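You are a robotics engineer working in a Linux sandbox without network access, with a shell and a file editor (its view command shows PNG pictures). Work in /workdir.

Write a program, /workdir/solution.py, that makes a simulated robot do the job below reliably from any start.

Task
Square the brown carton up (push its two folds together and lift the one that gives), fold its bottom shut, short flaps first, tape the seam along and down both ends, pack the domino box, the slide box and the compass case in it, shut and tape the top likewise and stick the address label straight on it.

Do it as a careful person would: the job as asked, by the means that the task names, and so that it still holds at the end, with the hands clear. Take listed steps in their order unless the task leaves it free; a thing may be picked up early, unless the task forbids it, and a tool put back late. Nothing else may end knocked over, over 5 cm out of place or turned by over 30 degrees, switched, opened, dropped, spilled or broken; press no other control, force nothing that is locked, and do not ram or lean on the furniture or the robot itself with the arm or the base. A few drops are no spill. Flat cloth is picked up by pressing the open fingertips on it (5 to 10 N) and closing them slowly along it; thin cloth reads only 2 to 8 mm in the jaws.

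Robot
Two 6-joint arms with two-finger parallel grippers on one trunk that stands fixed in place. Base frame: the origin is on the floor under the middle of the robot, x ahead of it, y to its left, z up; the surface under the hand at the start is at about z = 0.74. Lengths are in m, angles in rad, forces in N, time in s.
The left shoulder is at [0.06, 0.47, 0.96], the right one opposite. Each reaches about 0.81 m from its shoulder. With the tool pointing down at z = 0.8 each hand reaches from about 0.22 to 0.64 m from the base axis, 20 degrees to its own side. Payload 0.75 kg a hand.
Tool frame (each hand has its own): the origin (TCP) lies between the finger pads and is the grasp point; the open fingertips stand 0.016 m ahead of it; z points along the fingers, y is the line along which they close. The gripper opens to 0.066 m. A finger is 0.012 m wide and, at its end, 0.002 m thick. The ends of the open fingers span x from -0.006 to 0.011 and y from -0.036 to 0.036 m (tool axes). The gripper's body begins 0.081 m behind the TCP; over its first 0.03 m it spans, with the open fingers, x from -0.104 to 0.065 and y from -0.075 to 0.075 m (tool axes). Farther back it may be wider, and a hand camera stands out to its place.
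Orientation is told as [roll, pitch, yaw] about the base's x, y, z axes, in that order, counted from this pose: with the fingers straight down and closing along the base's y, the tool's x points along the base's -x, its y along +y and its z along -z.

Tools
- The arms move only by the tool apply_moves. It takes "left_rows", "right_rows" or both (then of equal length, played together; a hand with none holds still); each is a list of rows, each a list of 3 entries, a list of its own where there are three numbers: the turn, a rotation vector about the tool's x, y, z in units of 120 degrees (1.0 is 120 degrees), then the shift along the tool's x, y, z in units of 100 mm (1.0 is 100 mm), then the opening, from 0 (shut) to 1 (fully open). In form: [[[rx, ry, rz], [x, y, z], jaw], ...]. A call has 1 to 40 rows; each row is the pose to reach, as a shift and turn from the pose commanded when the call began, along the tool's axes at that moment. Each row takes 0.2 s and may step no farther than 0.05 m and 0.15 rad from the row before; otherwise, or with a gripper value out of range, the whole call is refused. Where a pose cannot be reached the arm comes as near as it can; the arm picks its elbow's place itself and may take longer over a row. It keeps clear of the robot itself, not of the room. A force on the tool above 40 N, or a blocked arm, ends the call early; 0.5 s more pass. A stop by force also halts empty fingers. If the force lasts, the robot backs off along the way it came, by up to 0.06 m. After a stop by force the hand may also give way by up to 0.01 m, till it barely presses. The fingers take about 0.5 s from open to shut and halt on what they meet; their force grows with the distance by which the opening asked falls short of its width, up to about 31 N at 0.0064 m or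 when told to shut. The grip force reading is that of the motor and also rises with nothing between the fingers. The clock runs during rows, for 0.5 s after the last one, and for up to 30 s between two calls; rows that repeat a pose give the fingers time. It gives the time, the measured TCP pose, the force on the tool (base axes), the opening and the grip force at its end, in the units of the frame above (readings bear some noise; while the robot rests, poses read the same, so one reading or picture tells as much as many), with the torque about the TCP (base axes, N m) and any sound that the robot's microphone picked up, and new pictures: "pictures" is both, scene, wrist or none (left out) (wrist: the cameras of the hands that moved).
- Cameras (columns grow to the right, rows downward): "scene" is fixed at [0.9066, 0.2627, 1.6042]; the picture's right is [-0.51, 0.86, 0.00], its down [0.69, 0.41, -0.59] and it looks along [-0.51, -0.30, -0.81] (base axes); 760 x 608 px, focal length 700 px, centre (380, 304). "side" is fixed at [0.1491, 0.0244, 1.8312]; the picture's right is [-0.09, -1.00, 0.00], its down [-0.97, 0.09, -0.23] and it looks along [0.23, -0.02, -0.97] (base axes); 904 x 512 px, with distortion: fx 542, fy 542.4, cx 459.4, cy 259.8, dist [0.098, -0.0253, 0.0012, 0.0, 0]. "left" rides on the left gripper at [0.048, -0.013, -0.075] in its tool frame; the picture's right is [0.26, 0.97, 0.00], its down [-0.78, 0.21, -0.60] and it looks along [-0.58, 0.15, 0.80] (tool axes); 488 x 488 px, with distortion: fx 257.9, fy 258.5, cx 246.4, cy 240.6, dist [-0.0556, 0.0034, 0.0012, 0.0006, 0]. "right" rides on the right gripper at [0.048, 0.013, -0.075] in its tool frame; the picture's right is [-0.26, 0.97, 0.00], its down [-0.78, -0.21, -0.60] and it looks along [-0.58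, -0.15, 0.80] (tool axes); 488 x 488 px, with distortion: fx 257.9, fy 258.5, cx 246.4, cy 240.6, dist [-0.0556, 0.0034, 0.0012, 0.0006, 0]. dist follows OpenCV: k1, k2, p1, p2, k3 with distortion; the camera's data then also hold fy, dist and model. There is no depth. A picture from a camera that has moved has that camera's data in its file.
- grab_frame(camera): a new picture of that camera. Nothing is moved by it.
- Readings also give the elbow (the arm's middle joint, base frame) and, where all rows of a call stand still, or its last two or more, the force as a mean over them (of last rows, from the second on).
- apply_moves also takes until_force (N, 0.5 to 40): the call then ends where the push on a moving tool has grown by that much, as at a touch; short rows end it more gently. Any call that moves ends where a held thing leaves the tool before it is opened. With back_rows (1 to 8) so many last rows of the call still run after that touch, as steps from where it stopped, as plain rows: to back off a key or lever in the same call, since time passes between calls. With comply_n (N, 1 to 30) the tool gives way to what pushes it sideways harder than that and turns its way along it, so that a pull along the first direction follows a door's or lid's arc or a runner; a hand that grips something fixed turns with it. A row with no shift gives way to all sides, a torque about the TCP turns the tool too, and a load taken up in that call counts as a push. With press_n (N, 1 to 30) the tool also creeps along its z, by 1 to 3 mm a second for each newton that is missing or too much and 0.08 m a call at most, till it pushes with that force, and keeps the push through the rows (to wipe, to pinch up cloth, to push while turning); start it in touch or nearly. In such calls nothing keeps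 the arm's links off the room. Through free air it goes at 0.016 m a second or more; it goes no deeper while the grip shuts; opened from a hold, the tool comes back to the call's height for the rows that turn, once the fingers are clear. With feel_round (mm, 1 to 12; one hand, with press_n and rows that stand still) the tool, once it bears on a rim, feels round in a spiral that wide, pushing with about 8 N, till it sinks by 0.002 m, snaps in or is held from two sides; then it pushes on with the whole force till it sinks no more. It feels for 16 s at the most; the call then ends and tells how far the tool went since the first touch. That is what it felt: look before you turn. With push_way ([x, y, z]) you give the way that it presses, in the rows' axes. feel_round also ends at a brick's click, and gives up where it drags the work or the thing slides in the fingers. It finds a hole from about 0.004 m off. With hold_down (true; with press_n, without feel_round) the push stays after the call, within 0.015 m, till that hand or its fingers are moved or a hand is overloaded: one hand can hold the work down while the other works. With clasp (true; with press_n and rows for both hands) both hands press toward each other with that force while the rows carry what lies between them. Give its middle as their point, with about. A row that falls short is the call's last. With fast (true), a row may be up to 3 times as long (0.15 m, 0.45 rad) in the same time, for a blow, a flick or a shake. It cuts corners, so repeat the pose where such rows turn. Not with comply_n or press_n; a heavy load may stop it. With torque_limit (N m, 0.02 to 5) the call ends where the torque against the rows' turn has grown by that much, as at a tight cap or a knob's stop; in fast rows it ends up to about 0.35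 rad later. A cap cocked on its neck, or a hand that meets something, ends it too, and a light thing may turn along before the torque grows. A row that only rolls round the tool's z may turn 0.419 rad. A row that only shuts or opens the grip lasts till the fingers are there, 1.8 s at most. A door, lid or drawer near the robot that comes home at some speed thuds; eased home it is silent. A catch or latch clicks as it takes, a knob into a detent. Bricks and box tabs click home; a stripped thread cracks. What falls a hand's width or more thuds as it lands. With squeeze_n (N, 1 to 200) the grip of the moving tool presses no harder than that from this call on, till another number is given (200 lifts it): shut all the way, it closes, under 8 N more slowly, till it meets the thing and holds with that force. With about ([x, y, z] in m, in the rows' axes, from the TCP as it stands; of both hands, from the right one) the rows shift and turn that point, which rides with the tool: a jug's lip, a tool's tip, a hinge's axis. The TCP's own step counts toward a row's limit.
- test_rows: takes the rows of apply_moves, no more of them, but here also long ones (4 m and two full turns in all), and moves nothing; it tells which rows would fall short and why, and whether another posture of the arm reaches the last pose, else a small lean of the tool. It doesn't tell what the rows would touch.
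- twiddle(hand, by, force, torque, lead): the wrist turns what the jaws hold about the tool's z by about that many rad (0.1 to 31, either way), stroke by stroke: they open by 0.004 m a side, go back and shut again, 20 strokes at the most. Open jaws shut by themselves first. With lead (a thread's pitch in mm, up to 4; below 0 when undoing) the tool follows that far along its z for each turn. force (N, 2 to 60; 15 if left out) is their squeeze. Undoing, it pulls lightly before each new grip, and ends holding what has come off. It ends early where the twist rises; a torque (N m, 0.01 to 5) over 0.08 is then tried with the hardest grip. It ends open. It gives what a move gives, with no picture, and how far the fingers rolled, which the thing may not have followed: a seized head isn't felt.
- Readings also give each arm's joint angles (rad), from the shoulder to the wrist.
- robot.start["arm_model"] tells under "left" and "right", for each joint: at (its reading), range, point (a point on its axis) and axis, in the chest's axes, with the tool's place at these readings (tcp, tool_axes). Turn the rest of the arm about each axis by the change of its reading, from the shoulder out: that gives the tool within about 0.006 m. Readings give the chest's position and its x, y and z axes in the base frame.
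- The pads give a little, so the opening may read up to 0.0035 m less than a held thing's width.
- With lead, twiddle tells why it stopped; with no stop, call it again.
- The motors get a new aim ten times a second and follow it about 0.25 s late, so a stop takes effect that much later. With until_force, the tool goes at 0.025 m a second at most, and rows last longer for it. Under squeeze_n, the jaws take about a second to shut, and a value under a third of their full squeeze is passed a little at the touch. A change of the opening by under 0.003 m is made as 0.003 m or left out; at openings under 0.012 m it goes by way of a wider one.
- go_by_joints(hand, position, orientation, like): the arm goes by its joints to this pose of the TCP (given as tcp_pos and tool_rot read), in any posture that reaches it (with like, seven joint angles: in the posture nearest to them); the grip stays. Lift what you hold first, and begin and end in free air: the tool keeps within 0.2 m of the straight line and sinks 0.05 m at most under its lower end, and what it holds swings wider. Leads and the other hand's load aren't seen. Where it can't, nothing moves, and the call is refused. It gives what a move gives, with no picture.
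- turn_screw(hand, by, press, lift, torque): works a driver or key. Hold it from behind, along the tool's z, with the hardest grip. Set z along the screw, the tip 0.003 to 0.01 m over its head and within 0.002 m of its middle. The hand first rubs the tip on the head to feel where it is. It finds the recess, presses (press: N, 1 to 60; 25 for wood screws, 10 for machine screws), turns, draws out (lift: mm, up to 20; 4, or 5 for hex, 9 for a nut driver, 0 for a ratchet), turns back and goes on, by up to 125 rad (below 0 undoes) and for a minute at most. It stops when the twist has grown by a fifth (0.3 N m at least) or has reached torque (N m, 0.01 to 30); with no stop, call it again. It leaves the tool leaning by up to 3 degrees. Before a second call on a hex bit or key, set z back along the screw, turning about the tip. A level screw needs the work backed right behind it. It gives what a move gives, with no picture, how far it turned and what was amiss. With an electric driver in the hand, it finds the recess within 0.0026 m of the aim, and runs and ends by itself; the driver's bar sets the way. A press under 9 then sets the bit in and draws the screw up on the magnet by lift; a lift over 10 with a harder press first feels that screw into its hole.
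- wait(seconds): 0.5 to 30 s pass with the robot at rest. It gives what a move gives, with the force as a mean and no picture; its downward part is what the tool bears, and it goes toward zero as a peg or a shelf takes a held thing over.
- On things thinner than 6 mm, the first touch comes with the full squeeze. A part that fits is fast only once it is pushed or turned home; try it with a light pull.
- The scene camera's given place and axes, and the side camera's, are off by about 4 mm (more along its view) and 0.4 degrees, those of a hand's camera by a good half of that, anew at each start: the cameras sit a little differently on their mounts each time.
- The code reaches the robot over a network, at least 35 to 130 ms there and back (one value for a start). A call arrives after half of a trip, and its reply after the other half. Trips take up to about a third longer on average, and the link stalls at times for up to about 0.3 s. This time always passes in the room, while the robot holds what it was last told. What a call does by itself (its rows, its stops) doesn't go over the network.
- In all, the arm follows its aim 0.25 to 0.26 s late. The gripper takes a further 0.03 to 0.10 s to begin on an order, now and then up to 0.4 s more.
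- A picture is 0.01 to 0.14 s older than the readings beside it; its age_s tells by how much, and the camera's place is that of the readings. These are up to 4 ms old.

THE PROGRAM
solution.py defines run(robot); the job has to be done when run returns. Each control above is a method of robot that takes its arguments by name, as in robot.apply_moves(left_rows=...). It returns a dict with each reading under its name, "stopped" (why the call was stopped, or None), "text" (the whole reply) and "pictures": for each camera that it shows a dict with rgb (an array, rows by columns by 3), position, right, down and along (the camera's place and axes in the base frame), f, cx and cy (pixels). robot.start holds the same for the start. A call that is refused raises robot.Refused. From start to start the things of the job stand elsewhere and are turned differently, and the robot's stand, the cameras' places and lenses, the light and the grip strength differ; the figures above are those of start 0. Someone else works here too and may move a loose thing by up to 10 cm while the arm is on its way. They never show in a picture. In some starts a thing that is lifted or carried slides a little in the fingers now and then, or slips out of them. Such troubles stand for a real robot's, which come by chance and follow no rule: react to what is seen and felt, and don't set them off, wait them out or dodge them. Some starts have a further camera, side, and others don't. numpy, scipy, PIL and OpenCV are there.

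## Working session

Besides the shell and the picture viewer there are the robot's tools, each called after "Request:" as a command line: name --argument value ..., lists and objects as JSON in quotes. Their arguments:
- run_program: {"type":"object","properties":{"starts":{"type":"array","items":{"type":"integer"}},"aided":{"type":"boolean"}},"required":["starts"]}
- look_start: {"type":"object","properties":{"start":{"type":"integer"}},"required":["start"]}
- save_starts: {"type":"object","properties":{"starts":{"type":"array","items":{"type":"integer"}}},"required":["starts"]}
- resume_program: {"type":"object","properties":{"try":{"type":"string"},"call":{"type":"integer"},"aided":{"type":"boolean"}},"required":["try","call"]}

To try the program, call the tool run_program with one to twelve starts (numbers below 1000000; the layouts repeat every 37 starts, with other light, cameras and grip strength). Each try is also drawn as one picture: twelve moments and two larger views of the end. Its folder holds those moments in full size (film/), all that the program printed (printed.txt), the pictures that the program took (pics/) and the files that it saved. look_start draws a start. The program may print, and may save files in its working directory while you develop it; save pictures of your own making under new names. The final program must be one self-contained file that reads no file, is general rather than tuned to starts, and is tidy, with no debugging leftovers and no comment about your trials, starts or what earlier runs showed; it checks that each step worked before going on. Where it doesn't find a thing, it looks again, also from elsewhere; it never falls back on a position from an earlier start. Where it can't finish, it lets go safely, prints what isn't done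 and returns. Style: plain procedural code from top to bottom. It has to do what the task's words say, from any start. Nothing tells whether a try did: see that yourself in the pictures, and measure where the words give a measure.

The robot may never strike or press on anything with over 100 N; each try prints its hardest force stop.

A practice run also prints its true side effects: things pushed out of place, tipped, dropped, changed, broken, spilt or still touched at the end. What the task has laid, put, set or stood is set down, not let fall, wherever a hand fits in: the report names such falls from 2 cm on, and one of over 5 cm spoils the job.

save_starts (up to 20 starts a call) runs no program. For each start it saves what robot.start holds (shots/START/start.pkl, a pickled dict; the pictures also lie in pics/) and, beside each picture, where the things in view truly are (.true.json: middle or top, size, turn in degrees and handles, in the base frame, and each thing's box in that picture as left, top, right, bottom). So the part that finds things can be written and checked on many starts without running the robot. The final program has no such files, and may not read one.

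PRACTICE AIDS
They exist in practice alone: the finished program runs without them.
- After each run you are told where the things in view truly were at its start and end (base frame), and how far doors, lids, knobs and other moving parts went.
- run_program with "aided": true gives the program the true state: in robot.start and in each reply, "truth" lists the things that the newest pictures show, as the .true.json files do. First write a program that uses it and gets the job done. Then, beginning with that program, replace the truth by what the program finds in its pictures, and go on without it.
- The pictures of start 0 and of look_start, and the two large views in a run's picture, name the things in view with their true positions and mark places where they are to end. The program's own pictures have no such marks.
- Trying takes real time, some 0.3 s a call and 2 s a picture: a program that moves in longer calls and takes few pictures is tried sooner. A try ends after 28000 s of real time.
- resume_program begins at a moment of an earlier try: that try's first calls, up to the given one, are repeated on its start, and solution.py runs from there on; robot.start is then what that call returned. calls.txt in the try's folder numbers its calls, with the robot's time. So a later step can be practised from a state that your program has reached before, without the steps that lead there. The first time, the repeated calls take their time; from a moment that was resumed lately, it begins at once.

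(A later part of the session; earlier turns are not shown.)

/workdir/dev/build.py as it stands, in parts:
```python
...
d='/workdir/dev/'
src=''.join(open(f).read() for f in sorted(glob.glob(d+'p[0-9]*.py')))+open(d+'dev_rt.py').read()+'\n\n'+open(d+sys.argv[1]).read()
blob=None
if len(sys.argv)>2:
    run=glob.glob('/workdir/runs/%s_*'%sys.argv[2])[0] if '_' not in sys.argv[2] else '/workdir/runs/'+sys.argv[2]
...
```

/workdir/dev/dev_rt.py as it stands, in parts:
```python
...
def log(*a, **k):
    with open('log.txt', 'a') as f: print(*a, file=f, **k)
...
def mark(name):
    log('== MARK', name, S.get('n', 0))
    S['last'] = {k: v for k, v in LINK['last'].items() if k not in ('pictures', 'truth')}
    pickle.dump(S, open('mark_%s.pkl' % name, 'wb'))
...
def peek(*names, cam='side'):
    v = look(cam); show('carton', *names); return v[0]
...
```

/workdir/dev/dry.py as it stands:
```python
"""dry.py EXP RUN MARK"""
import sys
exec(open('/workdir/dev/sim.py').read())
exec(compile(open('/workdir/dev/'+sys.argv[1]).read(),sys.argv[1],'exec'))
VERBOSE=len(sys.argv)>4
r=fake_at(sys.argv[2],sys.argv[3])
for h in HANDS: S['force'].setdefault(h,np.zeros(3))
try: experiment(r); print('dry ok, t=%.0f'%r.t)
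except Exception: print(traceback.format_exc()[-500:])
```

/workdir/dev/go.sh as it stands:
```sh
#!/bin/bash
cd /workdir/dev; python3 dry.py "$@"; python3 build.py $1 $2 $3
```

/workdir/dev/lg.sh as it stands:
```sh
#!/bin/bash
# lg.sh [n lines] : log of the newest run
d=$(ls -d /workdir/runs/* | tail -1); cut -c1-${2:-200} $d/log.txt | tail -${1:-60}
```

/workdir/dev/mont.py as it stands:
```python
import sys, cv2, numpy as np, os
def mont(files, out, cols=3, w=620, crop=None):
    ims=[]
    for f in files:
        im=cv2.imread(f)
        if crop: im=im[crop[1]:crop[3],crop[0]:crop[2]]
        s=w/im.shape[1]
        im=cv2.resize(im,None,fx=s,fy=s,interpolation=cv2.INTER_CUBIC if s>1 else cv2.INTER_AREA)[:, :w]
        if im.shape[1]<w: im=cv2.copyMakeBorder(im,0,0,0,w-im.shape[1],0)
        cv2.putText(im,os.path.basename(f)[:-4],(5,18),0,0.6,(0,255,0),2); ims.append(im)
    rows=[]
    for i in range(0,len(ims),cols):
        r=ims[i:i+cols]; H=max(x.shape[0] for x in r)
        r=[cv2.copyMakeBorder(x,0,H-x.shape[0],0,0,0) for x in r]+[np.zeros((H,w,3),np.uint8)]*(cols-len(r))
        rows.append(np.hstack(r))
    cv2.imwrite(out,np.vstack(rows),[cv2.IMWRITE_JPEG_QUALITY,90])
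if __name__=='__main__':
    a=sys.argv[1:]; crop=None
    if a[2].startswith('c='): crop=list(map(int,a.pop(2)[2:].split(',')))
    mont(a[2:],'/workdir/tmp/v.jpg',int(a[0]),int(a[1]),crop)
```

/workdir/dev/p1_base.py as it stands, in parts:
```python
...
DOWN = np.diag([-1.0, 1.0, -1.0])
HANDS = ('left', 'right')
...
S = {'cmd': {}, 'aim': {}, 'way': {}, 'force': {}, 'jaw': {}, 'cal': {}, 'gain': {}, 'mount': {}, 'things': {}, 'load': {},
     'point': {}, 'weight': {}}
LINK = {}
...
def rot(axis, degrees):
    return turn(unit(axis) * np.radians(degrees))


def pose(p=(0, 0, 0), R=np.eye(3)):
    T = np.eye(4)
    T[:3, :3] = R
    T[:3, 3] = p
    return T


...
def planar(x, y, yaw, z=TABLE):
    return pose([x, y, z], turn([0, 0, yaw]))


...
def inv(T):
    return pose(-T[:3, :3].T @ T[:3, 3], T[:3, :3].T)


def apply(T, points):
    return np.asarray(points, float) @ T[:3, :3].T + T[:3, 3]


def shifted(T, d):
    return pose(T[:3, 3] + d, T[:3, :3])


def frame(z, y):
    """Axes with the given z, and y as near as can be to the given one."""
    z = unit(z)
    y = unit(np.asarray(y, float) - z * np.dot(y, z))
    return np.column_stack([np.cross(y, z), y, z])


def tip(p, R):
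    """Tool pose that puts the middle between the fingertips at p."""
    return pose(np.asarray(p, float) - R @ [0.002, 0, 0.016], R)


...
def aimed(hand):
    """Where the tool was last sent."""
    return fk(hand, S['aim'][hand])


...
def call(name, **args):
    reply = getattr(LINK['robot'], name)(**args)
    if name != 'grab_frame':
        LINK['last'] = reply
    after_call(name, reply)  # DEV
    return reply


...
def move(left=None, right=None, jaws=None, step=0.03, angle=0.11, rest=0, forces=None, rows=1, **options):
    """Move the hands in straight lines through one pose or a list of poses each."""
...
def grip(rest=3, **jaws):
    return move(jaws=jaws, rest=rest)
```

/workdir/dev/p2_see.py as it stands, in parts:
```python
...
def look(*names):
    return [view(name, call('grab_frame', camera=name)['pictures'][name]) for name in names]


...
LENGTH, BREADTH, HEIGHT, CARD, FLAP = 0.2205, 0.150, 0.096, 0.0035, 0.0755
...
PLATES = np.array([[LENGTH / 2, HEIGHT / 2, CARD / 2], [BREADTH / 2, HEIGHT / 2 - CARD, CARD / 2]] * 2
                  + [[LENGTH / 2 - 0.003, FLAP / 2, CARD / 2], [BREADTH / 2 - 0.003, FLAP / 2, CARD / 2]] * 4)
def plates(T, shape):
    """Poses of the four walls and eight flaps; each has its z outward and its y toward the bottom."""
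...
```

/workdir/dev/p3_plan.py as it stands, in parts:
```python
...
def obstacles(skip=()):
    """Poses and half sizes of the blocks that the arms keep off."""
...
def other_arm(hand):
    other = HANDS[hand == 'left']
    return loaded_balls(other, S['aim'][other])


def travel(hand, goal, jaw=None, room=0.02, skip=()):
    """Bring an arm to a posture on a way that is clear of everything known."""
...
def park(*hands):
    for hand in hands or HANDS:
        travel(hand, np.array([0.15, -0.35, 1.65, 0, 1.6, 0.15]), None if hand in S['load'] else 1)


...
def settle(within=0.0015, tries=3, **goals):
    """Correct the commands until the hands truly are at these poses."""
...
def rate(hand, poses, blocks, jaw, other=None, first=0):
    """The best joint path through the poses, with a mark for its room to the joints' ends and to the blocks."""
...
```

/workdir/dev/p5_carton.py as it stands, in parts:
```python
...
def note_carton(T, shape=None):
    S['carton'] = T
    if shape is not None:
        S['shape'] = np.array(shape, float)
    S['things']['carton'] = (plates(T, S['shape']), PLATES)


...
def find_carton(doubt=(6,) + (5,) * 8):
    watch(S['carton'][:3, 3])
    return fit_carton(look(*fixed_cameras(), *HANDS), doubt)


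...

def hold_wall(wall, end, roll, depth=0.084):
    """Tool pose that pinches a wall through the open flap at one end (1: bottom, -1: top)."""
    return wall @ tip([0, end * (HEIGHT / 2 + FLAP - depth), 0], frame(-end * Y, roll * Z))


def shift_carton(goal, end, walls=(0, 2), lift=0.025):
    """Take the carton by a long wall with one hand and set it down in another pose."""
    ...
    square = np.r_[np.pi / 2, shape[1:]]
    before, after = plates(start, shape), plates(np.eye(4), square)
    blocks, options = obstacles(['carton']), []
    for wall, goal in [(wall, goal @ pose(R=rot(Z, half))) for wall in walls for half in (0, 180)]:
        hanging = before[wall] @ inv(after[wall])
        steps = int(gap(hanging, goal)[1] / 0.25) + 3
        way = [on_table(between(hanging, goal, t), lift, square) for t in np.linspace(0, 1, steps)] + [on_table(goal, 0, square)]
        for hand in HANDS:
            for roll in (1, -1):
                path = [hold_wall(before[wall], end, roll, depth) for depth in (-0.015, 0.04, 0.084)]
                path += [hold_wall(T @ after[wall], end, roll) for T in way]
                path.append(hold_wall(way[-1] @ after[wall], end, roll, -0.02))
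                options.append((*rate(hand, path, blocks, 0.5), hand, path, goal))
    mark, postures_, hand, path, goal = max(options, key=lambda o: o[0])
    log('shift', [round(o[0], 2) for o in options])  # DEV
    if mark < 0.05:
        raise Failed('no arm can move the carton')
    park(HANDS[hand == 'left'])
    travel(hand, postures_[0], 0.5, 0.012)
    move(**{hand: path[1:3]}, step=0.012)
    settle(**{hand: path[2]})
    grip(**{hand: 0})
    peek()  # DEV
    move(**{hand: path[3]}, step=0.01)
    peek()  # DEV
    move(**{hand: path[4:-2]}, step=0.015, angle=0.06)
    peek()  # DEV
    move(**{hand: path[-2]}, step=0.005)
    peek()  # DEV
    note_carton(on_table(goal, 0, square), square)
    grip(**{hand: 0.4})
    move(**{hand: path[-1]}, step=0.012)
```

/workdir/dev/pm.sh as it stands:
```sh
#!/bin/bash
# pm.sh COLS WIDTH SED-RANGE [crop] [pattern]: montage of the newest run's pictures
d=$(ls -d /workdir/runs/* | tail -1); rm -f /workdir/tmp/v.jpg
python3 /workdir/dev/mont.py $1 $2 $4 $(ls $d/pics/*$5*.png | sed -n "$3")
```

View /workdir/tmp/v.jpg

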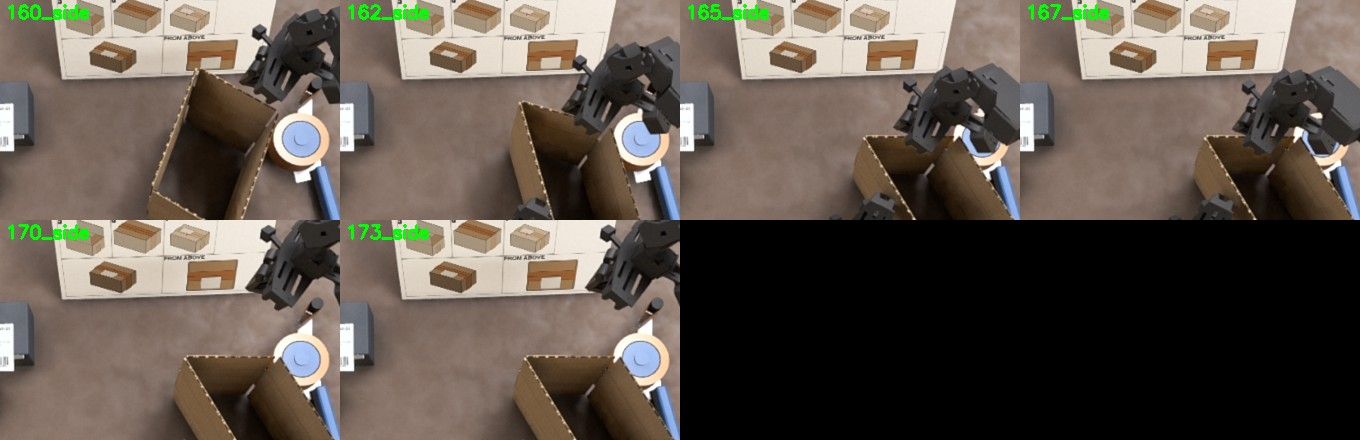

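```bash
cd /workdir/dev; python3 - <<'E'
s=open('p5_carton.py').read()
s=s.replace("def hold_wall(wall, end, roll, depth=0.084):","def hold_wall(wall, end, roll, along, depth=0.084):")
s=s.replace("wall @ tip([0, end * (HEIGHT / 2 + FLAP - depth), 0]","wall @ tip([along, end * (HEIGHT / 2 + FLAP - depth), 0]")
s=s.replace("""            for roll in (1, -1):
                path = [hold_wall(before[wall], end, roll, depth) for depth in (-0.015, 0.04, 0.084)]
                path += [hold_wall(T @ after[wall], end, roll) for T in way]
                path.append(hold_wall(way[-1] @ after[wall], end, roll, -0.02))
""","""            for hold in [(end, roll, along) for roll in (1, -1) for along in (0, -0.05, 0.05)]:
                path = [hold_wall(before[wall], *hold, depth) for depth in (-0.015, 0.04, 0.084)]
                path += [hold_wall(T @ after[wall], *hold) for T in way]
                path.append(hold_wall(way[-1] @ after[wall], *hold, -0.012))
""")
s=s.replace("log('shift', [round(o[0], 2) for o in options])","log('shift', [(i, o[2], round(float(o[0]), 2)) for i, o in enumerate(options) if o[0] > -1])")
s=s.replace("    peek()  # DEV\n","")
open('p5_carton.py','w').write(s)
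E
cat > h1.py <<'E'
def flap_face(k, angle, corner=None):
    shape = S['shape'].copy()
    T = S['carton']
    if corner is not None:
        shape[0] = corner
    wall = plates(T, shape)[k % 4]
    end = 1 if k < 8 else -1
    return wall @ pose([0, end * PLATES[k % 4, 1], 0], rot(Z, 90 - 90 * end) @ rot(X, -angle))
def touch(face, spot, R, opening=0.0):
    n = face[:3, 2]
    return tip(apply(face, [*spot, CARD / 2]) + n * (0.0055 * abs(n @ R[:, 0]) + (0.002 + opening / 2) * abs(n @ R[:, 1])), R)
def but(*ks):
    poses, halves = S['things']['carton']
    others = [i for i in range(12) if i not in ks]
    S['things']['rest'] = (poses[others], halves[others])
    blocks = obstacles(['carton']); del S['things']['rest']
    return blocks
E
cat > x11.py <<'E'
def experiment(robot):
    LINK['quiet'] = True
    for c in ((0.36, 0.0), (0.35, -0.02)):
        try:
            shift_carton(planar(*c, np.radians(90)), 1); break
        except Failed as e: log(e)
    find_carton(); move(jaws={'left': 1}); mark('stood')
E
python3 - <<'E'
s=open('/workdir/dev/build.py').read()
s=s.replace("+'\\n\\n'+open(d+sys.argv[1]).read()","+'\\n\\n'+open(d+'h1.py').read()+open(d+sys.argv[1]).read()")
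open('/workdir/dev/build.py','w').write(s)
s=open('/workdir/dev/dry.py').read()
s=s.replace("exec(compile(open","exec(compile(open('/workdir/dev/h1.py').read(),'h1.py','exec'))\nexec(compile(open")
open('/workdir/dev/dry.py','w').write(s)
E
time ./go.sh x11.py 024 seen v | cut -c1-250
```

```text
shift []
no arm can move the carton
shift [(46, 'right', 0.02)]
no arm can move the carton
#109 t=1 | l [0.364 0.093 1.026] e[ 2 -2 -4] r[0.3 0.2 0. ] F[0 0 0] w66.0 | r [ 0.362 -0.176 1.022] e[ 0 -1 -9] r[-1. 1. -0.2] F[0 0 0] w66.0 
#110 t=1 | r [ 0.359 -0.195 1.035] e[-2 -2 3] r[ 0.2 -0.2 0. ] F[0 0 0] w66.0 
#115 t=2 | l [0.364 0.093 1.026] e[ 2 -2 -4] r[0.3 0.2 0. ] F[0 0 0] w66.0 
dry ok, t=2
resume 024_start9 call 108
real	0m1.191s
user	0m1.257s
sys	0m0.143s
```

```bash
cd /workdir/dev; sed -i 's/for along in (0, -0.05, 0.05)/for along in (0, -0.035, 0.035, -0.07, 0.07)/' p5_carton.py; sed -i 's/((0.36, 0.0), (0.35, -0.02))/((0.36, 0.0), (0.35, -0.02), (0.345, -0.03))/' x11.py; time ./go.sh x11.py 024 seen v | cut -c1-200
```

```text
shift []
no arm can move the carton
shift [(51, 'right', -0.16), (78, 'right', 0.24)]
#109 t=3 | l [0.341 0.426 1.15 ] e[-3 1 1] r[ 0.1 -0.3 0. ] F[0 0 0] w66.0 | r [ 0.362 -0.176 1.022] e[ 0 -1 -9] r[-1. 1. -0.2] F[0 0 0] w66.0 
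#110 t=8 | r [ 0.293 -0.138 0.888] e[ 0 2 -3] r[-0.3 -0.1 0.2] F[0 0 0] w33.0 
#111 t=11 | r [ 0.394 -0.137 0.886] e[ 1 1 -5] r[-0.5 0.2 0.1] F[0 0 0] w33.0 
#112 t=11 | r [ 0.392 -0.14 0.899] e[ 0 -1 4] r[ 0.2 -0. -0. ] F[0 0 0] w33.0 
#113 t=12 | r [ 0.394 -0.136 0.883] e[ 1 1 -4] r[-0.2 -0. -0. ] F[0 0 0] w33.0 
#114 t=13 | r [ 0.392 -0.14 0.898] e[ 0 -1 4] r[ 0.2 -0. -0. ] F[0 0 0] w33.0 
#115 t=14 | r [ 0.392 -0.14 0.898] e[ 0 -1 4] r[ 0.2 -0. -0. ] F[0 0 0] w0.0 
#116 t=15 | r [ 0.393 -0.14 0.924] e[ 0 -2 4] r[ 0.2 0. -0.1] F[0 0 0] w0.0 
#117 t=22 | r [ 0.428 -0.088 0.939] e[ 1 0 -5] r[-0.3 0.4 0. ] F[0 0 0] w0.0 
#118 t=24 | r [ 0.426 -0.09 0.91 ] e[-1 -2 -9] r[-0.7 0.8 0. ] F[0 0 0] w0.0 
#119 t=25 | r [ 0.426 -0.09 0.91 ] e[-1 -2 -9] r[-0.7 0.8 0. ] F[0 0 0] w26.4 
#120 t=27 | r [ 0.428 -0.087 1.01 ] e[ 1 1 -5] r[-0.3 0.4 -0. ] F[0 0 0] w26.4 
#121 t=30 | l [0.321 0.141 1.076] e[ 2 -3 -3] r[ 0.1 0.2 -0.1] F[0 0 0] w66.0 
#122 t=32 | r [ 0.378 -0.189 1.079] e[-2 -1 4] r[ 0.3 -0.3 -0.2] F[0 0 0] w66.0 
#127 t=32 | l [0.321 0.141 1.076] e[ 2 -3 -3] r[ 0.1 0.2 -0.1] F[0 0 0] w66.0 
dry ok, t=32
resume 024_start9 call 108
real	0m1.645s
user	0m1.830s
sys	0m0.081s
```

```bash
cd /workdir/dev; cat >> h1.py <<'E'
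def fold_short(angles, radius=0.045, lean=35):
    first = 4 if S['carton'][2, 2] > 0 else 8
    ks = sorted((first + 1, first + 3), key=lambda k: -flap_face(k, 0)[1, 3])
    P = {}
    for hand, k in zip(HANDS, ks):
        faces = [flap_face(k, a, np.pi / 2) for a in angles]
        out = flap_face(k, 0, np.pi / 2)
        options = []
        for roll in (1, -1):
            R = frame(out[:3, :3] @ rot(X, lean) @ -Y, roll * out[:3, 0])
            path = [touch(f, (0, radius), R, 0.066) for f in faces]
            options.append((*rate(hand, path, but(k, k % 4), 1), path))
        log(hand, [o[0] for o in options])
        P[hand] = max(options, key=lambda o: o[0])
    return P
E
cat > x11.py <<'E'
def experiment(robot):
    LINK['quiet'] = True
    shift_carton(planar(0.35, -0.02, np.radians(90)), 1)
    find_carton(); move(jaws={'left': 1}); mark('stood')
    angles = [-30, -10, 0, 10, 20, 40, 60, 75, 90, 105, 120]
    P = fold_short(angles)
    for h in HANDS: travel(h, P[h][1][0], 1, 0.012)
    LINK['quiet'] = False
    for a, b in ((1, 4), (4, 6), (6, 9), (9, 11)):
        move(*(P[h][2][a:b] for h in HANDS), step=0.006); peek()
    look('scene', 'left')
    move(*(P[h][2][9::-1] for h in HANDS), step=0.012); peek()
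    call('wait', seconds=10); peek(); look('scene'); move(jaws={'left': 1}); mark('short')
E
./go.sh x11.py 024 seen | cut -c1-200
```

```text
dry ok, t=63
resume 024_start9 call 108
```

Request:
resume_program --try "024_start9" --call 108 --aided true

```text
start 9: the program ran to its end; ended at 225 s after 35 calls; force stops 0; side effects: none; picture: runs/029_start9/film.png
truly, at the start (base frame, m): brown carton middle [0.45, 0.067, 0.742], turned -90.0 degrees; domino box middle [0.402, 0.382, 0.758], turned 126.0 degrees; brown carton inside top [0.408, 0.067, 0.818], turned -90.0 degrees; slide box middle [0.284, 0.271, 0.758], turned -89.0 degrees; compass case middle [0.492, -0.448, 0.755], turned -164.0 degrees; address label middle [0.526, 0.308, 0.815], turned -90.0 degrees; brown carton back bottom flap middle [0.364, -0.082, 0.751], turned to 0.0 degrees (shut 90.0, open 0.0); label feeder middle [0.561, 0.307, 0.777], turned -90.0 degrees; brown carton back wall middle [0.45, -0.082, 0.751], turned to 178.0 degrees (shut 90.0, open 0.0); brown carton front bottom flap middle [0.364, 0.067, 0.742], turned to 0.0 degrees (shut 90.0, open 0.0); brown carton back top flap middle [0.536, -0.082, 0.751], turned to 0.0 degrees (shut 90.0, open 0.0); brown carton left bottom flap middle [0.368, 0.103, 0.748], turned to 0.0 degrees (shut 90.0, open 0.0); blue tape gun middle [0.454, -0.304, 0.769], turned 10.0 degrees; brown carton left wall middle [0.45, 0.103, 0.748], turned to 2.0 degrees (shut 90.0, open 0.0); brown carton front top flap middle [0.536, 0.067, 0.742], turned to 0.0 degrees (shut 90.0, open 0.0); brown carton left top flap middle [0.532, 0.103, 0.748], turned to 0.0 degrees (shut 90.0, open 0.0)
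truly, at the end (base frame, m): brown carton middle [0.293, -0.053, 0.864], turned -27.0 degrees; domino box middle [0.402, 0.382, 0.758], turned 126.0 degrees; brown carton inside top [0.328, 0.016, 0.906], turned -27.0 degrees; slide box middle [0.284, 0.271, 0.758], turned -89.0 degrees; compass case middle [0.492, -0.448, 0.755], turned -164.0 degrees; address label middle [0.526, 0.308, 0.815], turned -90.0 degrees; brown carton front bottom flap middle [0.293, -0.053, 0.95], turned to -0.8 degrees (shut 90.0, open 0.0); brown carton back bottom flap middle [0.421, 0.033, 0.95], turned to -0.0 degrees (shut 90.0, open 0.0); brown carton right bottom flap middle [0.455, -0.061, 0.946], turned to 1.1 degrees (shut 90.0, open 0.0); brown carton left bottom flap middle [0.258, 0.041, 0.946], turned to 1.3 degrees (shut 90.0, open 0.0); brown carton back wall middle [0.421, 0.033, 0.864], turned to 120.0 degrees (shut 90.0, open 0.0); brown carton right wall middle [0.456, -0.061, 0.864], turned to 60.0 degrees (shut 90.0, open 0.0); brown carton left wall middle [0.258, 0.042, 0.864], turned to 60.0 degrees (shut 90.0, open 0.0); brown carton front top flap middle [0.293, -0.053, 0.778], turned to -0.1 degrees (shut 90.0, open 0.0); brown carton back top flap middle [0.421, 0.033, 0.778], turned to 0.1 degrees (shut 90.0, open 0.0); brown carton right top flap middle [0.456, -0.062, 0.782], turned to -0.0 degrees (shut 90.0, open 0.0)
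truly, parts that move: brown carton back bottom flap turns from 90 (shut) to 0 (open) degrees: 0 at the start, 0 to 0 on the way, -0 at the end; brown carton back wall turns from 90 (shut) to 0 (open) degrees: 178 at the start, 45.6 to 178 on the way, 120 at the end; brown carton front bottom flap turns from 90 (shut) to 0 (open) degrees: 0 at the start, -0.8 to 0 on the way, -0.8 at the end; brown carton back top flap turns from 90 (shut) to 0 (open) degrees: 0 at the start, 0 to 0.5 on the way, 0.1 at the end; brown carton left bottom flap turns from 90 (shut) to 0 (open) degrees: 0 at the start, 0 to 2.2 on the way, 1.3 at the end; brown carton left wall turns from 90 (shut) to 0 (open) degrees: 2 at the start, 2 to 134.4 on the way, 60 at the end; brown carton front top flap turns from 90 (shut) to 0 (open) degrees: 0 at the start, -3 to 0.4 on the way, -0.1 at the end; brown carton left top flap turns from 90 (shut) to 0 (open) degrees: 0 at the start, 0 to 0 on the way, 0 at the end
```

```bash
cd /workdir/dev; ./lg.sh 22 190; ./pm.sh 4 340 '1,8p' c=300,110,640,330 side
```

```text
shift [(51, 'right', -0.16), (78, 'right', 0.24)]
  FIT [ 0.354 -0.004  0.864] yaw -90.3 shape [76  4  1 -1  1  0 -1 -1  0] match 0.26 edges 65/104 85/140 68/93 109/169
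      err mean [-3.2  0.4  0.1] max dev [2.5 1.1 0.5]
     C [0.283, 0.013, 0.864] yaw -90.0 tilt 90 corner 76 76 bottom 0,-0,0,0 top 0,-0,0,0
== MARK stood 125
left [np.float64(-0.2858242764378003), np.float64(-0.2643852018536155)]
right [np.float64(-0.1314612977307943), np.float64(-0.10246572426059472)]
#128 t=205 | l [0.357 0.115 0.966] e[ 3 2 -2] r[ 0.3 0. -0. ] F[-3 3 0] w65.9 | r [ 0.354 -0.124 0.967] e[ 1 -2 -2] r[-0.3 0.3 -0. ] F[-3 -3 -1] w65.5
     C [0.285, -0.005, 0.864] yaw -73.0 tilt 90 corner 73 73 bottom 0,2,0,2 top 0,-0,?,0
#130 t=206 | l [0.354 0.091 0.958] e[ 0 2 -2] r[ 0.6 0. -0.2] F[-3 3 0] w65.9 | r [ 0.354 -0.099 0.958] e[ 0 -2 -2] r[-0.3 0.4 -0.2] F[-4 -3 0] w65.5
     C [0.314, -0.009, 0.864] yaw -46.0 tilt 90 corner 49 49 bottom 0,2,0,2 top 0,-0,?,0
#132 t=208 | l [0.355 0.073 0.927] e[1 2 0] r[ 0.2 0. -0. ] F[-1 1 2] w65.9 | r [ 0.358 -0.081 0.932] e[ 5 -2 4] r[ 0.4 -0.5 -0.1] F[ 1 -1 4] w65.5
     C [0.298, -0.025, 0.864] yaw -26.0 tilt 90 corner 40 40 bottom -1,2,0,2 top -1,?,0,0
#134 t=210 | l [0.357 0.07 0.92 ] e[ 3 -3 14] r[-1.4 0. 1.2] F[-1 3 18] w65.9 | r [ 0.36 -0.076 0.925] e[ 7 5 18] r[ 2. -2.2 0. ] F[-2 -2 20] w65.4
     C [0.299, -0.022, 0.864] yaw -24.0 tilt 90 corner 37 37 bottom -1,2,0,2 top -3,?,0,0
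#138 t=213 | l [0.355 0.145 0.958] e[0 1 0] r[-0.1 -0.1 -0.1] F[ 2 -3 -1] w65.9 | r [ 0.354 -0.152 0.959] e[0 1 0] r[-0.2 0.1 0.1] F[4 3 0] w65.5
     C [0.293, -0.053, 0.864] yaw -27.0 tilt 90 corner 60 60 bottom -1,1,-0,1 top -0,-0,0,?
#140 t=224
     C [0.293, -0.053, 0.864] yaw -27.0 tilt 90 corner 60 60 bottom -1,1,-0,1 top -0,-0,0,?
#143 t=225 | l [0.354 0.146 0.958] e[-1 1 0] r[-0.1 -0.1 -0.1] F[ 2 -2 -1] w65.9
== MARK short 143
```

View /workdir/tmp/v.jpg

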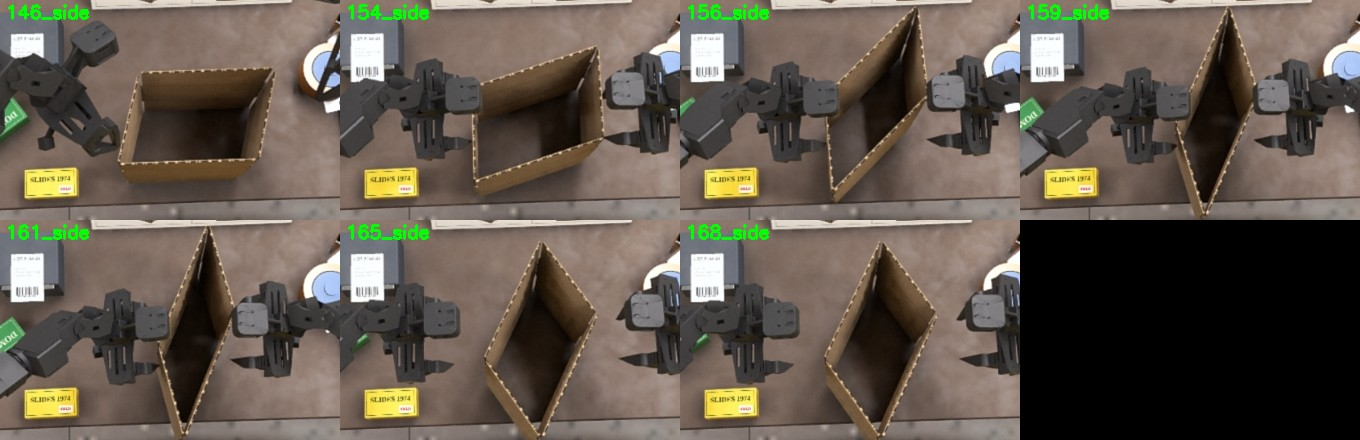

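```bash
cd /workdir/dev; cat >> h1.py <<'E'
def pinch_wall(hand, wall, end, alongs, depth=0.084):
    P = plates(S['carton'], S['shape'])[wall]; options = []
    for hold in [(end, roll, along) for roll in (1, -1) for along in alongs]:
        path = [hold_wall(P, *hold, d) for d in (-0.015, 0.04, depth)]
        options.append((*rate(hand, path, obstacles(['carton']), 0.5, other_arm(hand)), path))
    m, q, path = max(options, key=lambda o: o[0]); log('pinch', m)
    travel(hand, q[0], 0.5, 0.012); move(**{hand: path[1:]}, step=0.012); settle(**{hand: path[2]}); grip(**{hand: 0})
    return path
def square_face(k, angle, held):
    T, sh = S['carton'], S['shape'].copy()
    W = plates(T, sh)[held]; sh[0] = np.pi / 2
    note_carton(W @ inv(plates(np.eye(4), sh)[held]), sh)
E
cat > x12.py <<'E'
def experiment(robot):
    LINK['quiet'] = True
    P = plates(S['carton'], S['shape'])
    near = min((0, 2), key=lambda k: P[k][0, 3]); right = min((1, 3), key=lambda k: P[k][1, 3])
    park('right')
    pinch_wall('left', near, 1, [0.05 * np.sign(P[near][1, 0])]); peek()
    square_face(0, 0, near)
    k = 4 + right; out = flap_face(k, 0); side = -np.sign(out[0, 0])
    options = []
    angles = [-35, -20, -10, -5, 0, 5, 10, 20, 30]
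    for roll in (1, -1):
        R = frame(out[:3, :3] @ rot(X, 40) @ -Y, roll * out[:3, 0])
        path = [touch(flap_face(k, a), (0.028 * side, 0.055), R, 0.066) for a in angles]
        options.append((*rate('right', path[:5], but(k, k % 4), 1, other_arm('right')), path))
    m, q, path = max(options, key=lambda o: o[0]); log(m)
    travel('right', q[0], 1, 0.012)
    LINK['quiet'] = False
    for T in path[2:]:
        move(right=T, step=0.005); peek()
    R = path[0][:3, :3]
    for a in (30, 50, 70, 90):
        move(right=touch(flap_face(k, a), (0, 0.045), R, 0.02), jaws={'right': 0.3}, step=0.005); peek()
    move(right=[touch(flap_face(k, a), (0, 0.045), R, 0.02) for a in (70, 45, 20, -10)], step=0.01); peek()
    call('wait', seconds=10); peek()
    move(right=[touch(flap_face(k, a), (0, 0.04), R, 0.02) for a in (20, 45, 70, 90, 110, 120)], step=0.006); peek()
    move(right=[touch(flap_face(k, a), (0, 0.04), R, 0.02) for a in (90, 70, 45, 20, -10)], step=0.01); peek()
    call('wait', seconds=10); peek(); move(jaws={'right': 0.3}); mark('one')
E
./go.sh x12.py 029 stood | cut -c1-200
```

```text
dry ok, t=58
resume 029_start9 call 125
```

Request:
resume_program --try "029_start9" --call 125 --aided true

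```text
start 9: the program ran to its end; ended at 259 s after 41 calls; force stops 0; side effects: lot carton is still touched; lot carton front bottom is still touched; picture: runs/030_start9/film.png
truly, at the start (base frame, m): brown carton middle [0.45, 0.067, 0.742], turned -90.0 degrees; domino box middle [0.402, 0.382, 0.758], turned 126.0 degrees; brown carton inside top [0.408, 0.067, 0.818], turned -90.0 degrees; slide box middle [0.284, 0.271, 0.758], turned -89.0 degrees; compass case middle [0.492, -0.448, 0.755], turned -164.0 degrees; address label middle [0.526, 0.308, 0.815], turned -90.0 degrees; brown carton back bottom flap middle [0.364, -0.082, 0.751], turned to 0.0 degrees (shut 90.0, open 0.0); label feeder middle [0.561, 0.307, 0.777], turned -90.0 degrees; brown carton back wall middle [0.45, -0.082, 0.751], turned to 178.0 degrees (shut 90.0, open 0.0); brown carton front bottom flap middle [0.364, 0.067, 0.742], turned to 0.0 degrees (shut 90.0, open 0.0); brown carton back top flap middle [0.536, -0.082, 0.751], turned to 0.0 degrees (shut 90.0, open 0.0); brown carton left bottom flap middle [0.368, 0.103, 0.748], turned to 0.0 degrees (shut 90.0, open 0.0); blue tape gun middle [0.454, -0.304, 0.769], turned 10.0 degrees; brown carton left wall middle [0.45, 0.103, 0.748], turned to 2.0 degrees (shut 90.0, open 0.0); brown carton front top flap middle [0.536, 0.067, 0.742], turned to 0.0 degrees (shut 90.0, open 0.0); brown carton left top flap middle [0.532, 0.103, 0.748], turned to 0.0 degrees (shut 90.0, open 0.0)
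truly, at the end (base frame, m): brown carton middle [0.288, 0.014, 0.864], turned -89.0 degrees; domino box middle [0.402, 0.382, 0.758], turned 126.0 degrees; brown carton inside top [0.365, 0.015, 0.906], turned -89.0 degrees; slide box middle [0.284, 0.271, 0.758], turned -89.0 degrees; compass case middle [0.492, -0.448, 0.755], turned -164.0 degrees; address label middle [0.526, 0.308, 0.815], turned -90.0 degrees; brown carton front bottom flap middle [0.288, 0.014, 0.95], turned to -0.1 degrees (shut 90.0, open 0.0); brown carton right bottom flap middle [0.368, -0.07, 0.93], turned to 55.4 degrees (shut 90.0, open 0.0); brown carton right wall middle [0.367, -0.102, 0.864], turned to 86.0 degrees (shut 90.0, open 0.0); brown carton left bottom flap middle [0.363, 0.122, 0.947], turned to 0.0 degrees (shut 90.0, open 0.0); brown carton left wall middle [0.363, 0.122, 0.864], turned to 86.0 degrees (shut 90.0, open 0.0); brown carton front top flap middle [0.288, 0.014, 0.778], turned to 0.1 degrees (shut 90.0, open 0.0); brown carton back bottom flap middle [0.443, 0.006, 0.951], turned to -1.5 degrees (shut 90.0, open 0.0); brown carton left top flap middle [0.363, 0.122, 0.782], turned to 0.0 degrees (shut 90.0, open 0.0); brown carton back wall middle [0.442, 0.006, 0.864], turned to 94.0 degrees (shut 90.0, open 0.0); brown carton right top flap middle [0.367, -0.102, 0.782], turned to -0.0 degrees (shut 90.0, open 0.0)
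truly, parts that move: brown carton back bottom flap turns from 90 (shut) to 0 (open) degrees: 0 at the start, -2.1 to 0 on the way, -1.5 at the end; brown carton back wall turns from 90 (shut) to 0 (open) degrees: 178 at the start, 90.6 to 178 on the way, 94 at the end; brown carton front bottom flap turns from 90 (shut) to 0 (open) degrees: 0 at the start, -0.1 to 0 on the way, -0.1 at the end; brown carton back top flap turns from 90 (shut) to 0 (open) degrees: 0 at the start, 0 to 1.1 on the way, 0.9 at the end; brown carton left bottom flap turns from 90 (shut) to 0 (open) degrees: 0 at the start, 0 to 0 on the way, 0 at the end; brown carton left wall turns from 90 (shut) to 0 (open) degrees: 2 at the start, 2 to 89.4 on the way, 86 at the end; brown carton front top flap turns from 90 (shut) to 0 (open) degrees: 0 at the start, -0.3 to 0.6 on the way, 0.1 at the end; brown carton left top flap turns from 90 (shut) to 0 (open) degrees: 0 at the start, 0 to 0 on the way, 0 at the end
```

```bash
cd /workdir/dev; ./lg.sh 42 130; ./pm.sh 4 340 '2~2p' c=300,110,640,330 side
```

```text
pinch 0.47014143311413154
     C [0.283, 0.013, 0.864] yaw -90.0 tilt 90 corner 76 76 bottom 0,-0,0,0 top 0,?,0,0
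0.2268881431107306
#134 t=214 | r [ 0.328 -0.127 0.971] e[ 1 -1 -2] r[-0.2 0.2 -0.2] F[-3 -3 0] w65.5
     C [0.284, 0.013, 0.864] yaw -90.0 tilt 90 corner 83 83 bottom 0,1,0,0 top 0,-0,?,0
#136 t=216 | r [ 0.329 -0.123 0.972] e[ 2 -2 -2] r[-0.2 0.2 -0.2] F[-4 -4 0] w65.5
     C [0.284, 0.013, 0.864] yaw -90.0 tilt 90 corner 85 85 bottom 0,2,0,0 top 0,-0,?,0
#138 t=217 | r [ 0.328 -0.117 0.973] e[ 1 -1 -2] r[-0.3 0.3 -0.2] F[-2 -4 -1] w65.5
     C [0.284, 0.013, 0.864] yaw -90.0 tilt 90 corner 89 89 bottom 0,3,0,0 top 0,-0,?,0
#140 t=218 | r [ 0.33 -0.113 0.973] e[ 3 -3 -2] r[-0.4 0.3 -0.3] F[-2 -4 0] w65.5
     C [0.284, 0.013, 0.864] yaw -90.0 tilt 90 corner 89 89 bottom 0,6,0,0 top 0,-0,?,0
#142 t=219 | r [ 0.331 -0.109 0.974] e[ 3 -4 -1] r[-0.5 0.2 -0.1] F[-2 -6 0] w65.5
     C [0.285, 0.013, 0.864] yaw -90.0 tilt 90 corner 89 89 bottom 0,9,0,0 top 0,-0,?,0
#144 t=220 | r [ 0.333 -0.101 0.972] e[ 6 -6 -1] r[-0.6 -0.2 -0.1] F[-3 -6 0] w65.5
     C [0.285, 0.013, 0.864] yaw -90.0 tilt 90 corner 89 89 bottom 0,17,0,0 top 0,-0,?,0
#146 t=221 | r [ 0.333 -0.092 0.968] e[ 5 -7 -1] r[-0.6 -0.3 -0.2] F[-2 -7 2] w65.5
     C [0.285, 0.013, 0.864] yaw -90.0 tilt 90 corner 89 89 bottom -0,27,0,0 top 0,-0,0,0
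#148 t=223 | r [ 0.355 -0.091 0.961] e[0 0 1] r[-0.3 0.1 0.3] F[-5 -4 2] w19.4
     C [0.295, 0.017, 0.864] yaw -86.0 tilt 90 corner 86 86 bottom -0,27,0,0 top -0,?,1,0
#150 t=224 | r [ 0.357 -0.078 0.953] e[ 1 -1 3] r[-0.1 -0.3 -0. ] F[-3 -6 3] w19.9
     C [0.295, 0.017, 0.864] yaw -86.0 tilt 90 corner 86 86 bottom -0,44,-0,0 top -0,?,1,0
#152 t=226 | r [ 0.357 -0.07 0.943] e[ 1 -1 5] r[ 0.2 -0.3 -0.3] F[-5 -6 6] w19.9
     C [0.295, 0.017, 0.864] yaw -86.0 tilt 90 corner 86 86 bottom -0,59,-2,0 top -0,?,1,0
#154 t=227 | r [ 0.356 -0.064 0.931] e[0 1 6] r[ 0.6 -0.3 -0.2] F[ 0 -2 7] w19.9
     C [0.295, 0.017, 0.864] yaw -86.0 tilt 90 corner 87 87 bottom -0,78,-2,0 top -0,?,1,0
#156 t=230 | r [ 0.356 -0.122 0.963] e[0 2 0] r[-0.1 -0.3 0.1] F[ 3 2 -2] w19.8
     C [0.288, 0.014, 0.864] yaw -89.0 tilt 90 corner 84 84 bottom -0,39,-2,0 top 1,?,1,0
#158 t=240
     C [0.288, 0.014, 0.864] yaw -89.0 tilt 90 corner 84 84 bottom -0,39,-2,0 top 1,?,1,0
#160 t=245 | r [ 0.354 -0.068 0.91 ] e[-1 4 5] r[ 0.7 -0.3 -0.1] F[0 1 5] w19.8
     C [0.289, 0.014, 0.864] yaw -89.0 tilt 90 corner 87 87 bottom -0,108,-2,0 top 0,?,1,0
#162 t=248 | r [ 0.356 -0.122 0.959] e[1 1 1] r[-0.3 -0.2 0.1] F[4 3 0] w19.8
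     C [0.289, 0.014, 0.864] yaw -89.0 tilt 90 corner 86 86 bottom -0,55,-2,0 top 0,?,1,0
#164 t=258
     C [0.288, 0.014, 0.864] yaw -89.0 tilt 90 corner 86 86 bottom -0,55,-2,0 top 0,?,1,0
#166 t=259 | r [ 0.355 -0.123 0.959] e[0 0 1] r[-0.2 -0.1 -0. ] F[ 2 1 -1] w19.8
== MARK one 166
```

View /workdir/tmp/v.jpg

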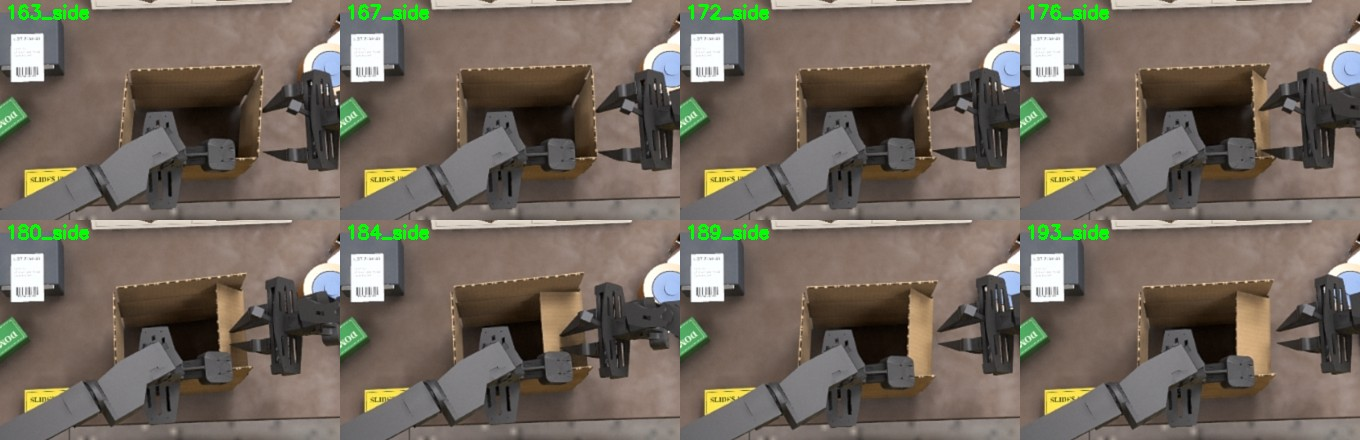

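```bash
cd /workdir/dev; cat >> h1.py <<'E'
def leanings(leans=(10, 25, 40, 55), step=30):
    return [rot(Z, a) @ rot(Y, l) @ rot(Z, r - a) @ DOWN for a in range(0, 360, step) for l in leans for r in range(0, 360, step)]
def plan_fold(hand, k, angles, spot, jaw=0, n=3):
    blocks, other = but(k, k % 4), other_arm(hand)
    faces = [flap_face(k, a) for a in angles]
    out = []
    for R in leanings():
        if R[:, 2] @ faces[1][:3, 2] > 0.1: continue
        path = [touch(f, spot, R, 0.066 * jaw) for f in faces]
        path.insert(0, shifted(path[0], 0.03 * Z))
        mark, q = rate(hand, path, blocks, jaw, other)
        if q is not None: out.append((mark + 0.1 * -(R[:, 2] @ faces[1][:3, 2]), q, path))
    out = sorted(out, key=lambda o: -o[0])[:n]
    for m, q, p in out: log(hand, round(m, 2), p[0][:3, 2], p[0][:3, 1], np.degrees(q[0]).round())
    return out[0]
E
cat > x13.py <<'E'
def experiment(robot):
    LINK['quiet'] = True
    R = aimed('right')[:3, :3]; k = 5
    move(right=[touch(flap_face(k, a), (0, 0.04), R, 0.02) for a in (20, 45, 70, 90, 110, 120)], step=0.01); peek()
    call('wait', seconds=25); peek()
    move(right=[touch(flap_face(k, a), (0, 0.04), R, 0.02) for a in (90, 70, 45, 20, -10)], step=0.01); peek()
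    move(right=[touch(flap_face(k, a), (0, 0.04), R, 0.02) for a in (20, 45, 70, 90, 110, 130, 145)], step=0.01); peek()
    move(right=[touch(flap_face(k, a), (0, 0.04), R, 0.02) for a in (120, 90, 70, 45, 20, -10)], step=0.01); peek()
    sh = S['shape'].copy(); sh[2] = 1.0; note_carton(S['carton'], sh)
    angles = [-20, 0, 10, 20, 30, 45]
    m, q, path = plan_fold('right', 6, angles, (0.06, 0.06))
    travel('right', q[0], 0, 0.012)
    LINK['quiet'] = False
    for T in path[2:]:
        move(right=T, step=0.005); peek()
    look('scene')
E
./go.sh x13.py 030 one v| cut -c1-200
```

```text
#167 t=3 | l [0.282 0.066 0.909] e[ 2 4 -11] r[1.7 0.8 0.8] F[0 0 0] w0.0 | r [ 0.354 -0.074 0.897] e[-1 -2 -8] r[-0.7 0.7 -0.1] F[0 0 0] w19.8 
#169 t=28 
#171 t=31 | r [ 0.354 -0.125 0.962] e[-2 -1 4] r[ 0.3 -0.2 0. ] F[0 0 0] w19.8 
#173 t=34 | r [ 0.354 -0.084 0.883] e[-1 -2 -8] r[-0.7 0.8 -0.2] F[0 0 0] w19.8 
#175 t=37 | r [ 0.354 -0.125 0.962] e[-2 -1 4] r[ 0.3 -0.2 0. ] F[0 0 0] w19.8 
right 0.11 [ 0.      0.8192 -0.5736] [ 0.866  -0.2868 -0.4096] [ 42.  41.  53.  50.  53. 143.]
right 0.11 [ 0.      0.8192 -0.5736] [-0.866   0.2868  0.4096] [ 42.  42.  51.  50.  54. -35.]
right 0.09 [ 0.      0.8192 -0.5736] [-0.      0.5736  0.8192] [42. 43. 51. 50. 54. 24.]
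#177 t=40 | r [0.459 0.06 0.999] e[ 1 0 -6] r[-0.2 0.3 0. ] F[0 0 0] w0.0 
#178 t=42 | r [0.437 0.059 0.986] e[-2 0 6] r[ 0.4 -0.3 0. ] F[0 0 0] w0.0 
#180 t=43 | r [0.427 0.059 0.986] e[-2 0 6] r[ 0.4 -0.3 0. ] F[0 0 0] w0.0 
#182 t=44 | r [0.417 0.059 0.984] e[-2 0 6] r[ 0.4 -0.3 0. ] F[0 0 0] w0.0 
#184 t=45 | r [0.407 0.059 0.981] e[-2 0 6] r[ 0.4 -0.3 0. ] F[0 0 0] w0.0 
#186 t=46 | r [0.393 0.059 0.973] e[-2 0 6] r[ 0.4 -0.3 0. ] F[0 0 0] w0.0 
dry ok, t=46
resume 030_start9 call 166
```

```bash
cd /workdir/dev; sed -i 's/(0.06, 0.06))/(-0.06, 0.06))/' x13.py; ./go.sh x13.py 030 one v| grep -v '^#' | cut -c1-200
```

```text
right 0.28 [ 0.      0.6428 -0.766 ] [ 0.866  -0.383  -0.3214] [ 35.  28.  69.  37.  62. 144.]
right 0.28 [ 0.      0.8192 -0.5736] [ 0.866  -0.2868 -0.4096] [ 31.  25.  81.  60.  55. 124.]
right 0.28 [ 0.      0.8192 -0.5736] [ 1. -0.  0.] [31. 25. 81. 60. 55. 94.]
dry ok, t=46
resume 030_start9 call 166
```

Request:
resume_program --try "030_start9" --call 166 --aided true

```text
start 9: the program ran to its end; ended at 308 s after 22 calls; force stops 0; side effects: lot carton is still touched; lot carton back bottom is still touched; picture: runs/031_start9/film.png
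truly, at the start (base frame, m): brown carton middle [0.45, 0.067, 0.742], turned -90.0 degrees; domino box middle [0.402, 0.382, 0.758], turned 126.0 degrees; brown carton inside top [0.408, 0.067, 0.818], turned -90.0 degrees; slide box middle [0.284, 0.271, 0.758], turned -89.0 degrees; compass case middle [0.492, -0.448, 0.755], turned -164.0 degrees; address label middle [0.526, 0.308, 0.815], turned -90.0 degrees; brown carton back bottom flap middle [0.364, -0.082, 0.751], turned to 0.0 degrees (shut 90.0, open 0.0); label feeder middle [0.561, 0.307, 0.777], turned -90.0 degrees; brown carton back wall middle [0.45, -0.082, 0.751], turned to 178.0 degrees (shut 90.0, open 0.0); brown carton front bottom flap middle [0.364, 0.067, 0.742], turned to 0.0 degrees (shut 90.0, open 0.0); brown carton back top flap middle [0.536, -0.082, 0.751], turned to 0.0 degrees (shut 90.0, open 0.0); brown carton left bottom flap middle [0.368, 0.103, 0.748], turned to 0.0 degrees (shut 90.0, open 0.0); blue tape gun middle [0.454, -0.304, 0.769], turned 10.0 degrees; brown carton left wall middle [0.45, 0.103, 0.748], turned to 2.0 degrees (shut 90.0, open 0.0); brown carton front top flap middle [0.536, 0.067, 0.742], turned to 0.0 degrees (shut 90.0, open 0.0); brown carton left top flap middle [0.532, 0.103, 0.748], turned to 0.0 degrees (shut 90.0, open 0.0)
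truly, at the end (base frame, m): brown carton middle [0.275, 0.009, 0.864], turned -94.0 degrees; domino box middle [0.402, 0.382, 0.758], turned 126.0 degrees; brown carton inside top [0.351, 0.003, 0.906], turned -94.0 degrees; slide box middle [0.284, 0.271, 0.758], turned -89.0 degrees; compass case middle [0.492, -0.448, 0.755], turned -164.0 degrees; address label middle [0.526, 0.308, 0.815], turned -90.0 degrees; brown carton front bottom flap middle [0.274, 0.009, 0.95], turned to -0.1 degrees (shut 90.0, open 0.0); brown carton back bottom flap middle [0.418, 0.005, 0.949], turned to 15.7 degrees (shut 90.0, open 0.0); brown carton right bottom flap middle [0.344, -0.069, 0.92], turned to 71.4 degrees (shut 90.0, open 0.0); brown carton left bottom flap middle [0.359, 0.118, 0.946], turned to 0.0 degrees (shut 90.0, open 0.0); brown carton left wall middle [0.359, 0.118, 0.864], turned to 92.4 degrees (shut 90.0, open 0.0); brown carton back wall middle [0.428, 0.004, 0.864], turned to 87.6 degrees (shut 90.0, open 0.0); brown carton front top flap middle [0.279, 0.009, 0.778], turned to 6.8 degrees (shut 90.0, open 0.0); brown carton right wall middle [0.344, -0.105, 0.864], turned to 92.4 degrees (shut 90.0, open 0.0); brown carton left top flap middle [0.36, 0.118, 0.782], turned to 0.0 degrees (shut 90.0, open 0.0); brown carton back top flap middle [0.43, 0.004, 0.778], turned to -1.9 degrees (shut 90.0, open 0.0)
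truly, parts that move: brown carton back bottom flap turns from 90 (shut) to 0 (open) degrees: 0 at the start, -2.1 to 15.7 on the way, 15.7 at the end; brown carton back wall turns from 90 (shut) to 0 (open) degrees: 178 at the start, 87.6 to 178 on the way, 87.6 at the end; brown carton front bottom flap turns from 90 (shut) to 0 (open) degrees: 0 at the start, -0.1 to 0 on the way, -0.1 at the end; brown carton back top flap turns from 90 (shut) to 0 (open) degrees: 0 at the start, -1.9 to 0.6 on the way, -1.9 at the end; brown carton left bottom flap turns from 90 (shut) to 0 (open) degrees: 0 at the start, 0 to 0 on the way, 0 at the end; brown carton left wall turns from 90 (shut) to 0 (open) degrees: 2 at the start, 2 to 92.4 on the way, 92.4 at the end; brown carton front top flap turns from 90 (shut) to 0 (open) degrees: 0 at the start, -0.3 to 6.8 on the way, 6.8 at the end; brown carton left top flap turns from 90 (shut) to 0 (open) degrees: 0 at the start, 0 to 0 on the way, 0 at the end
```

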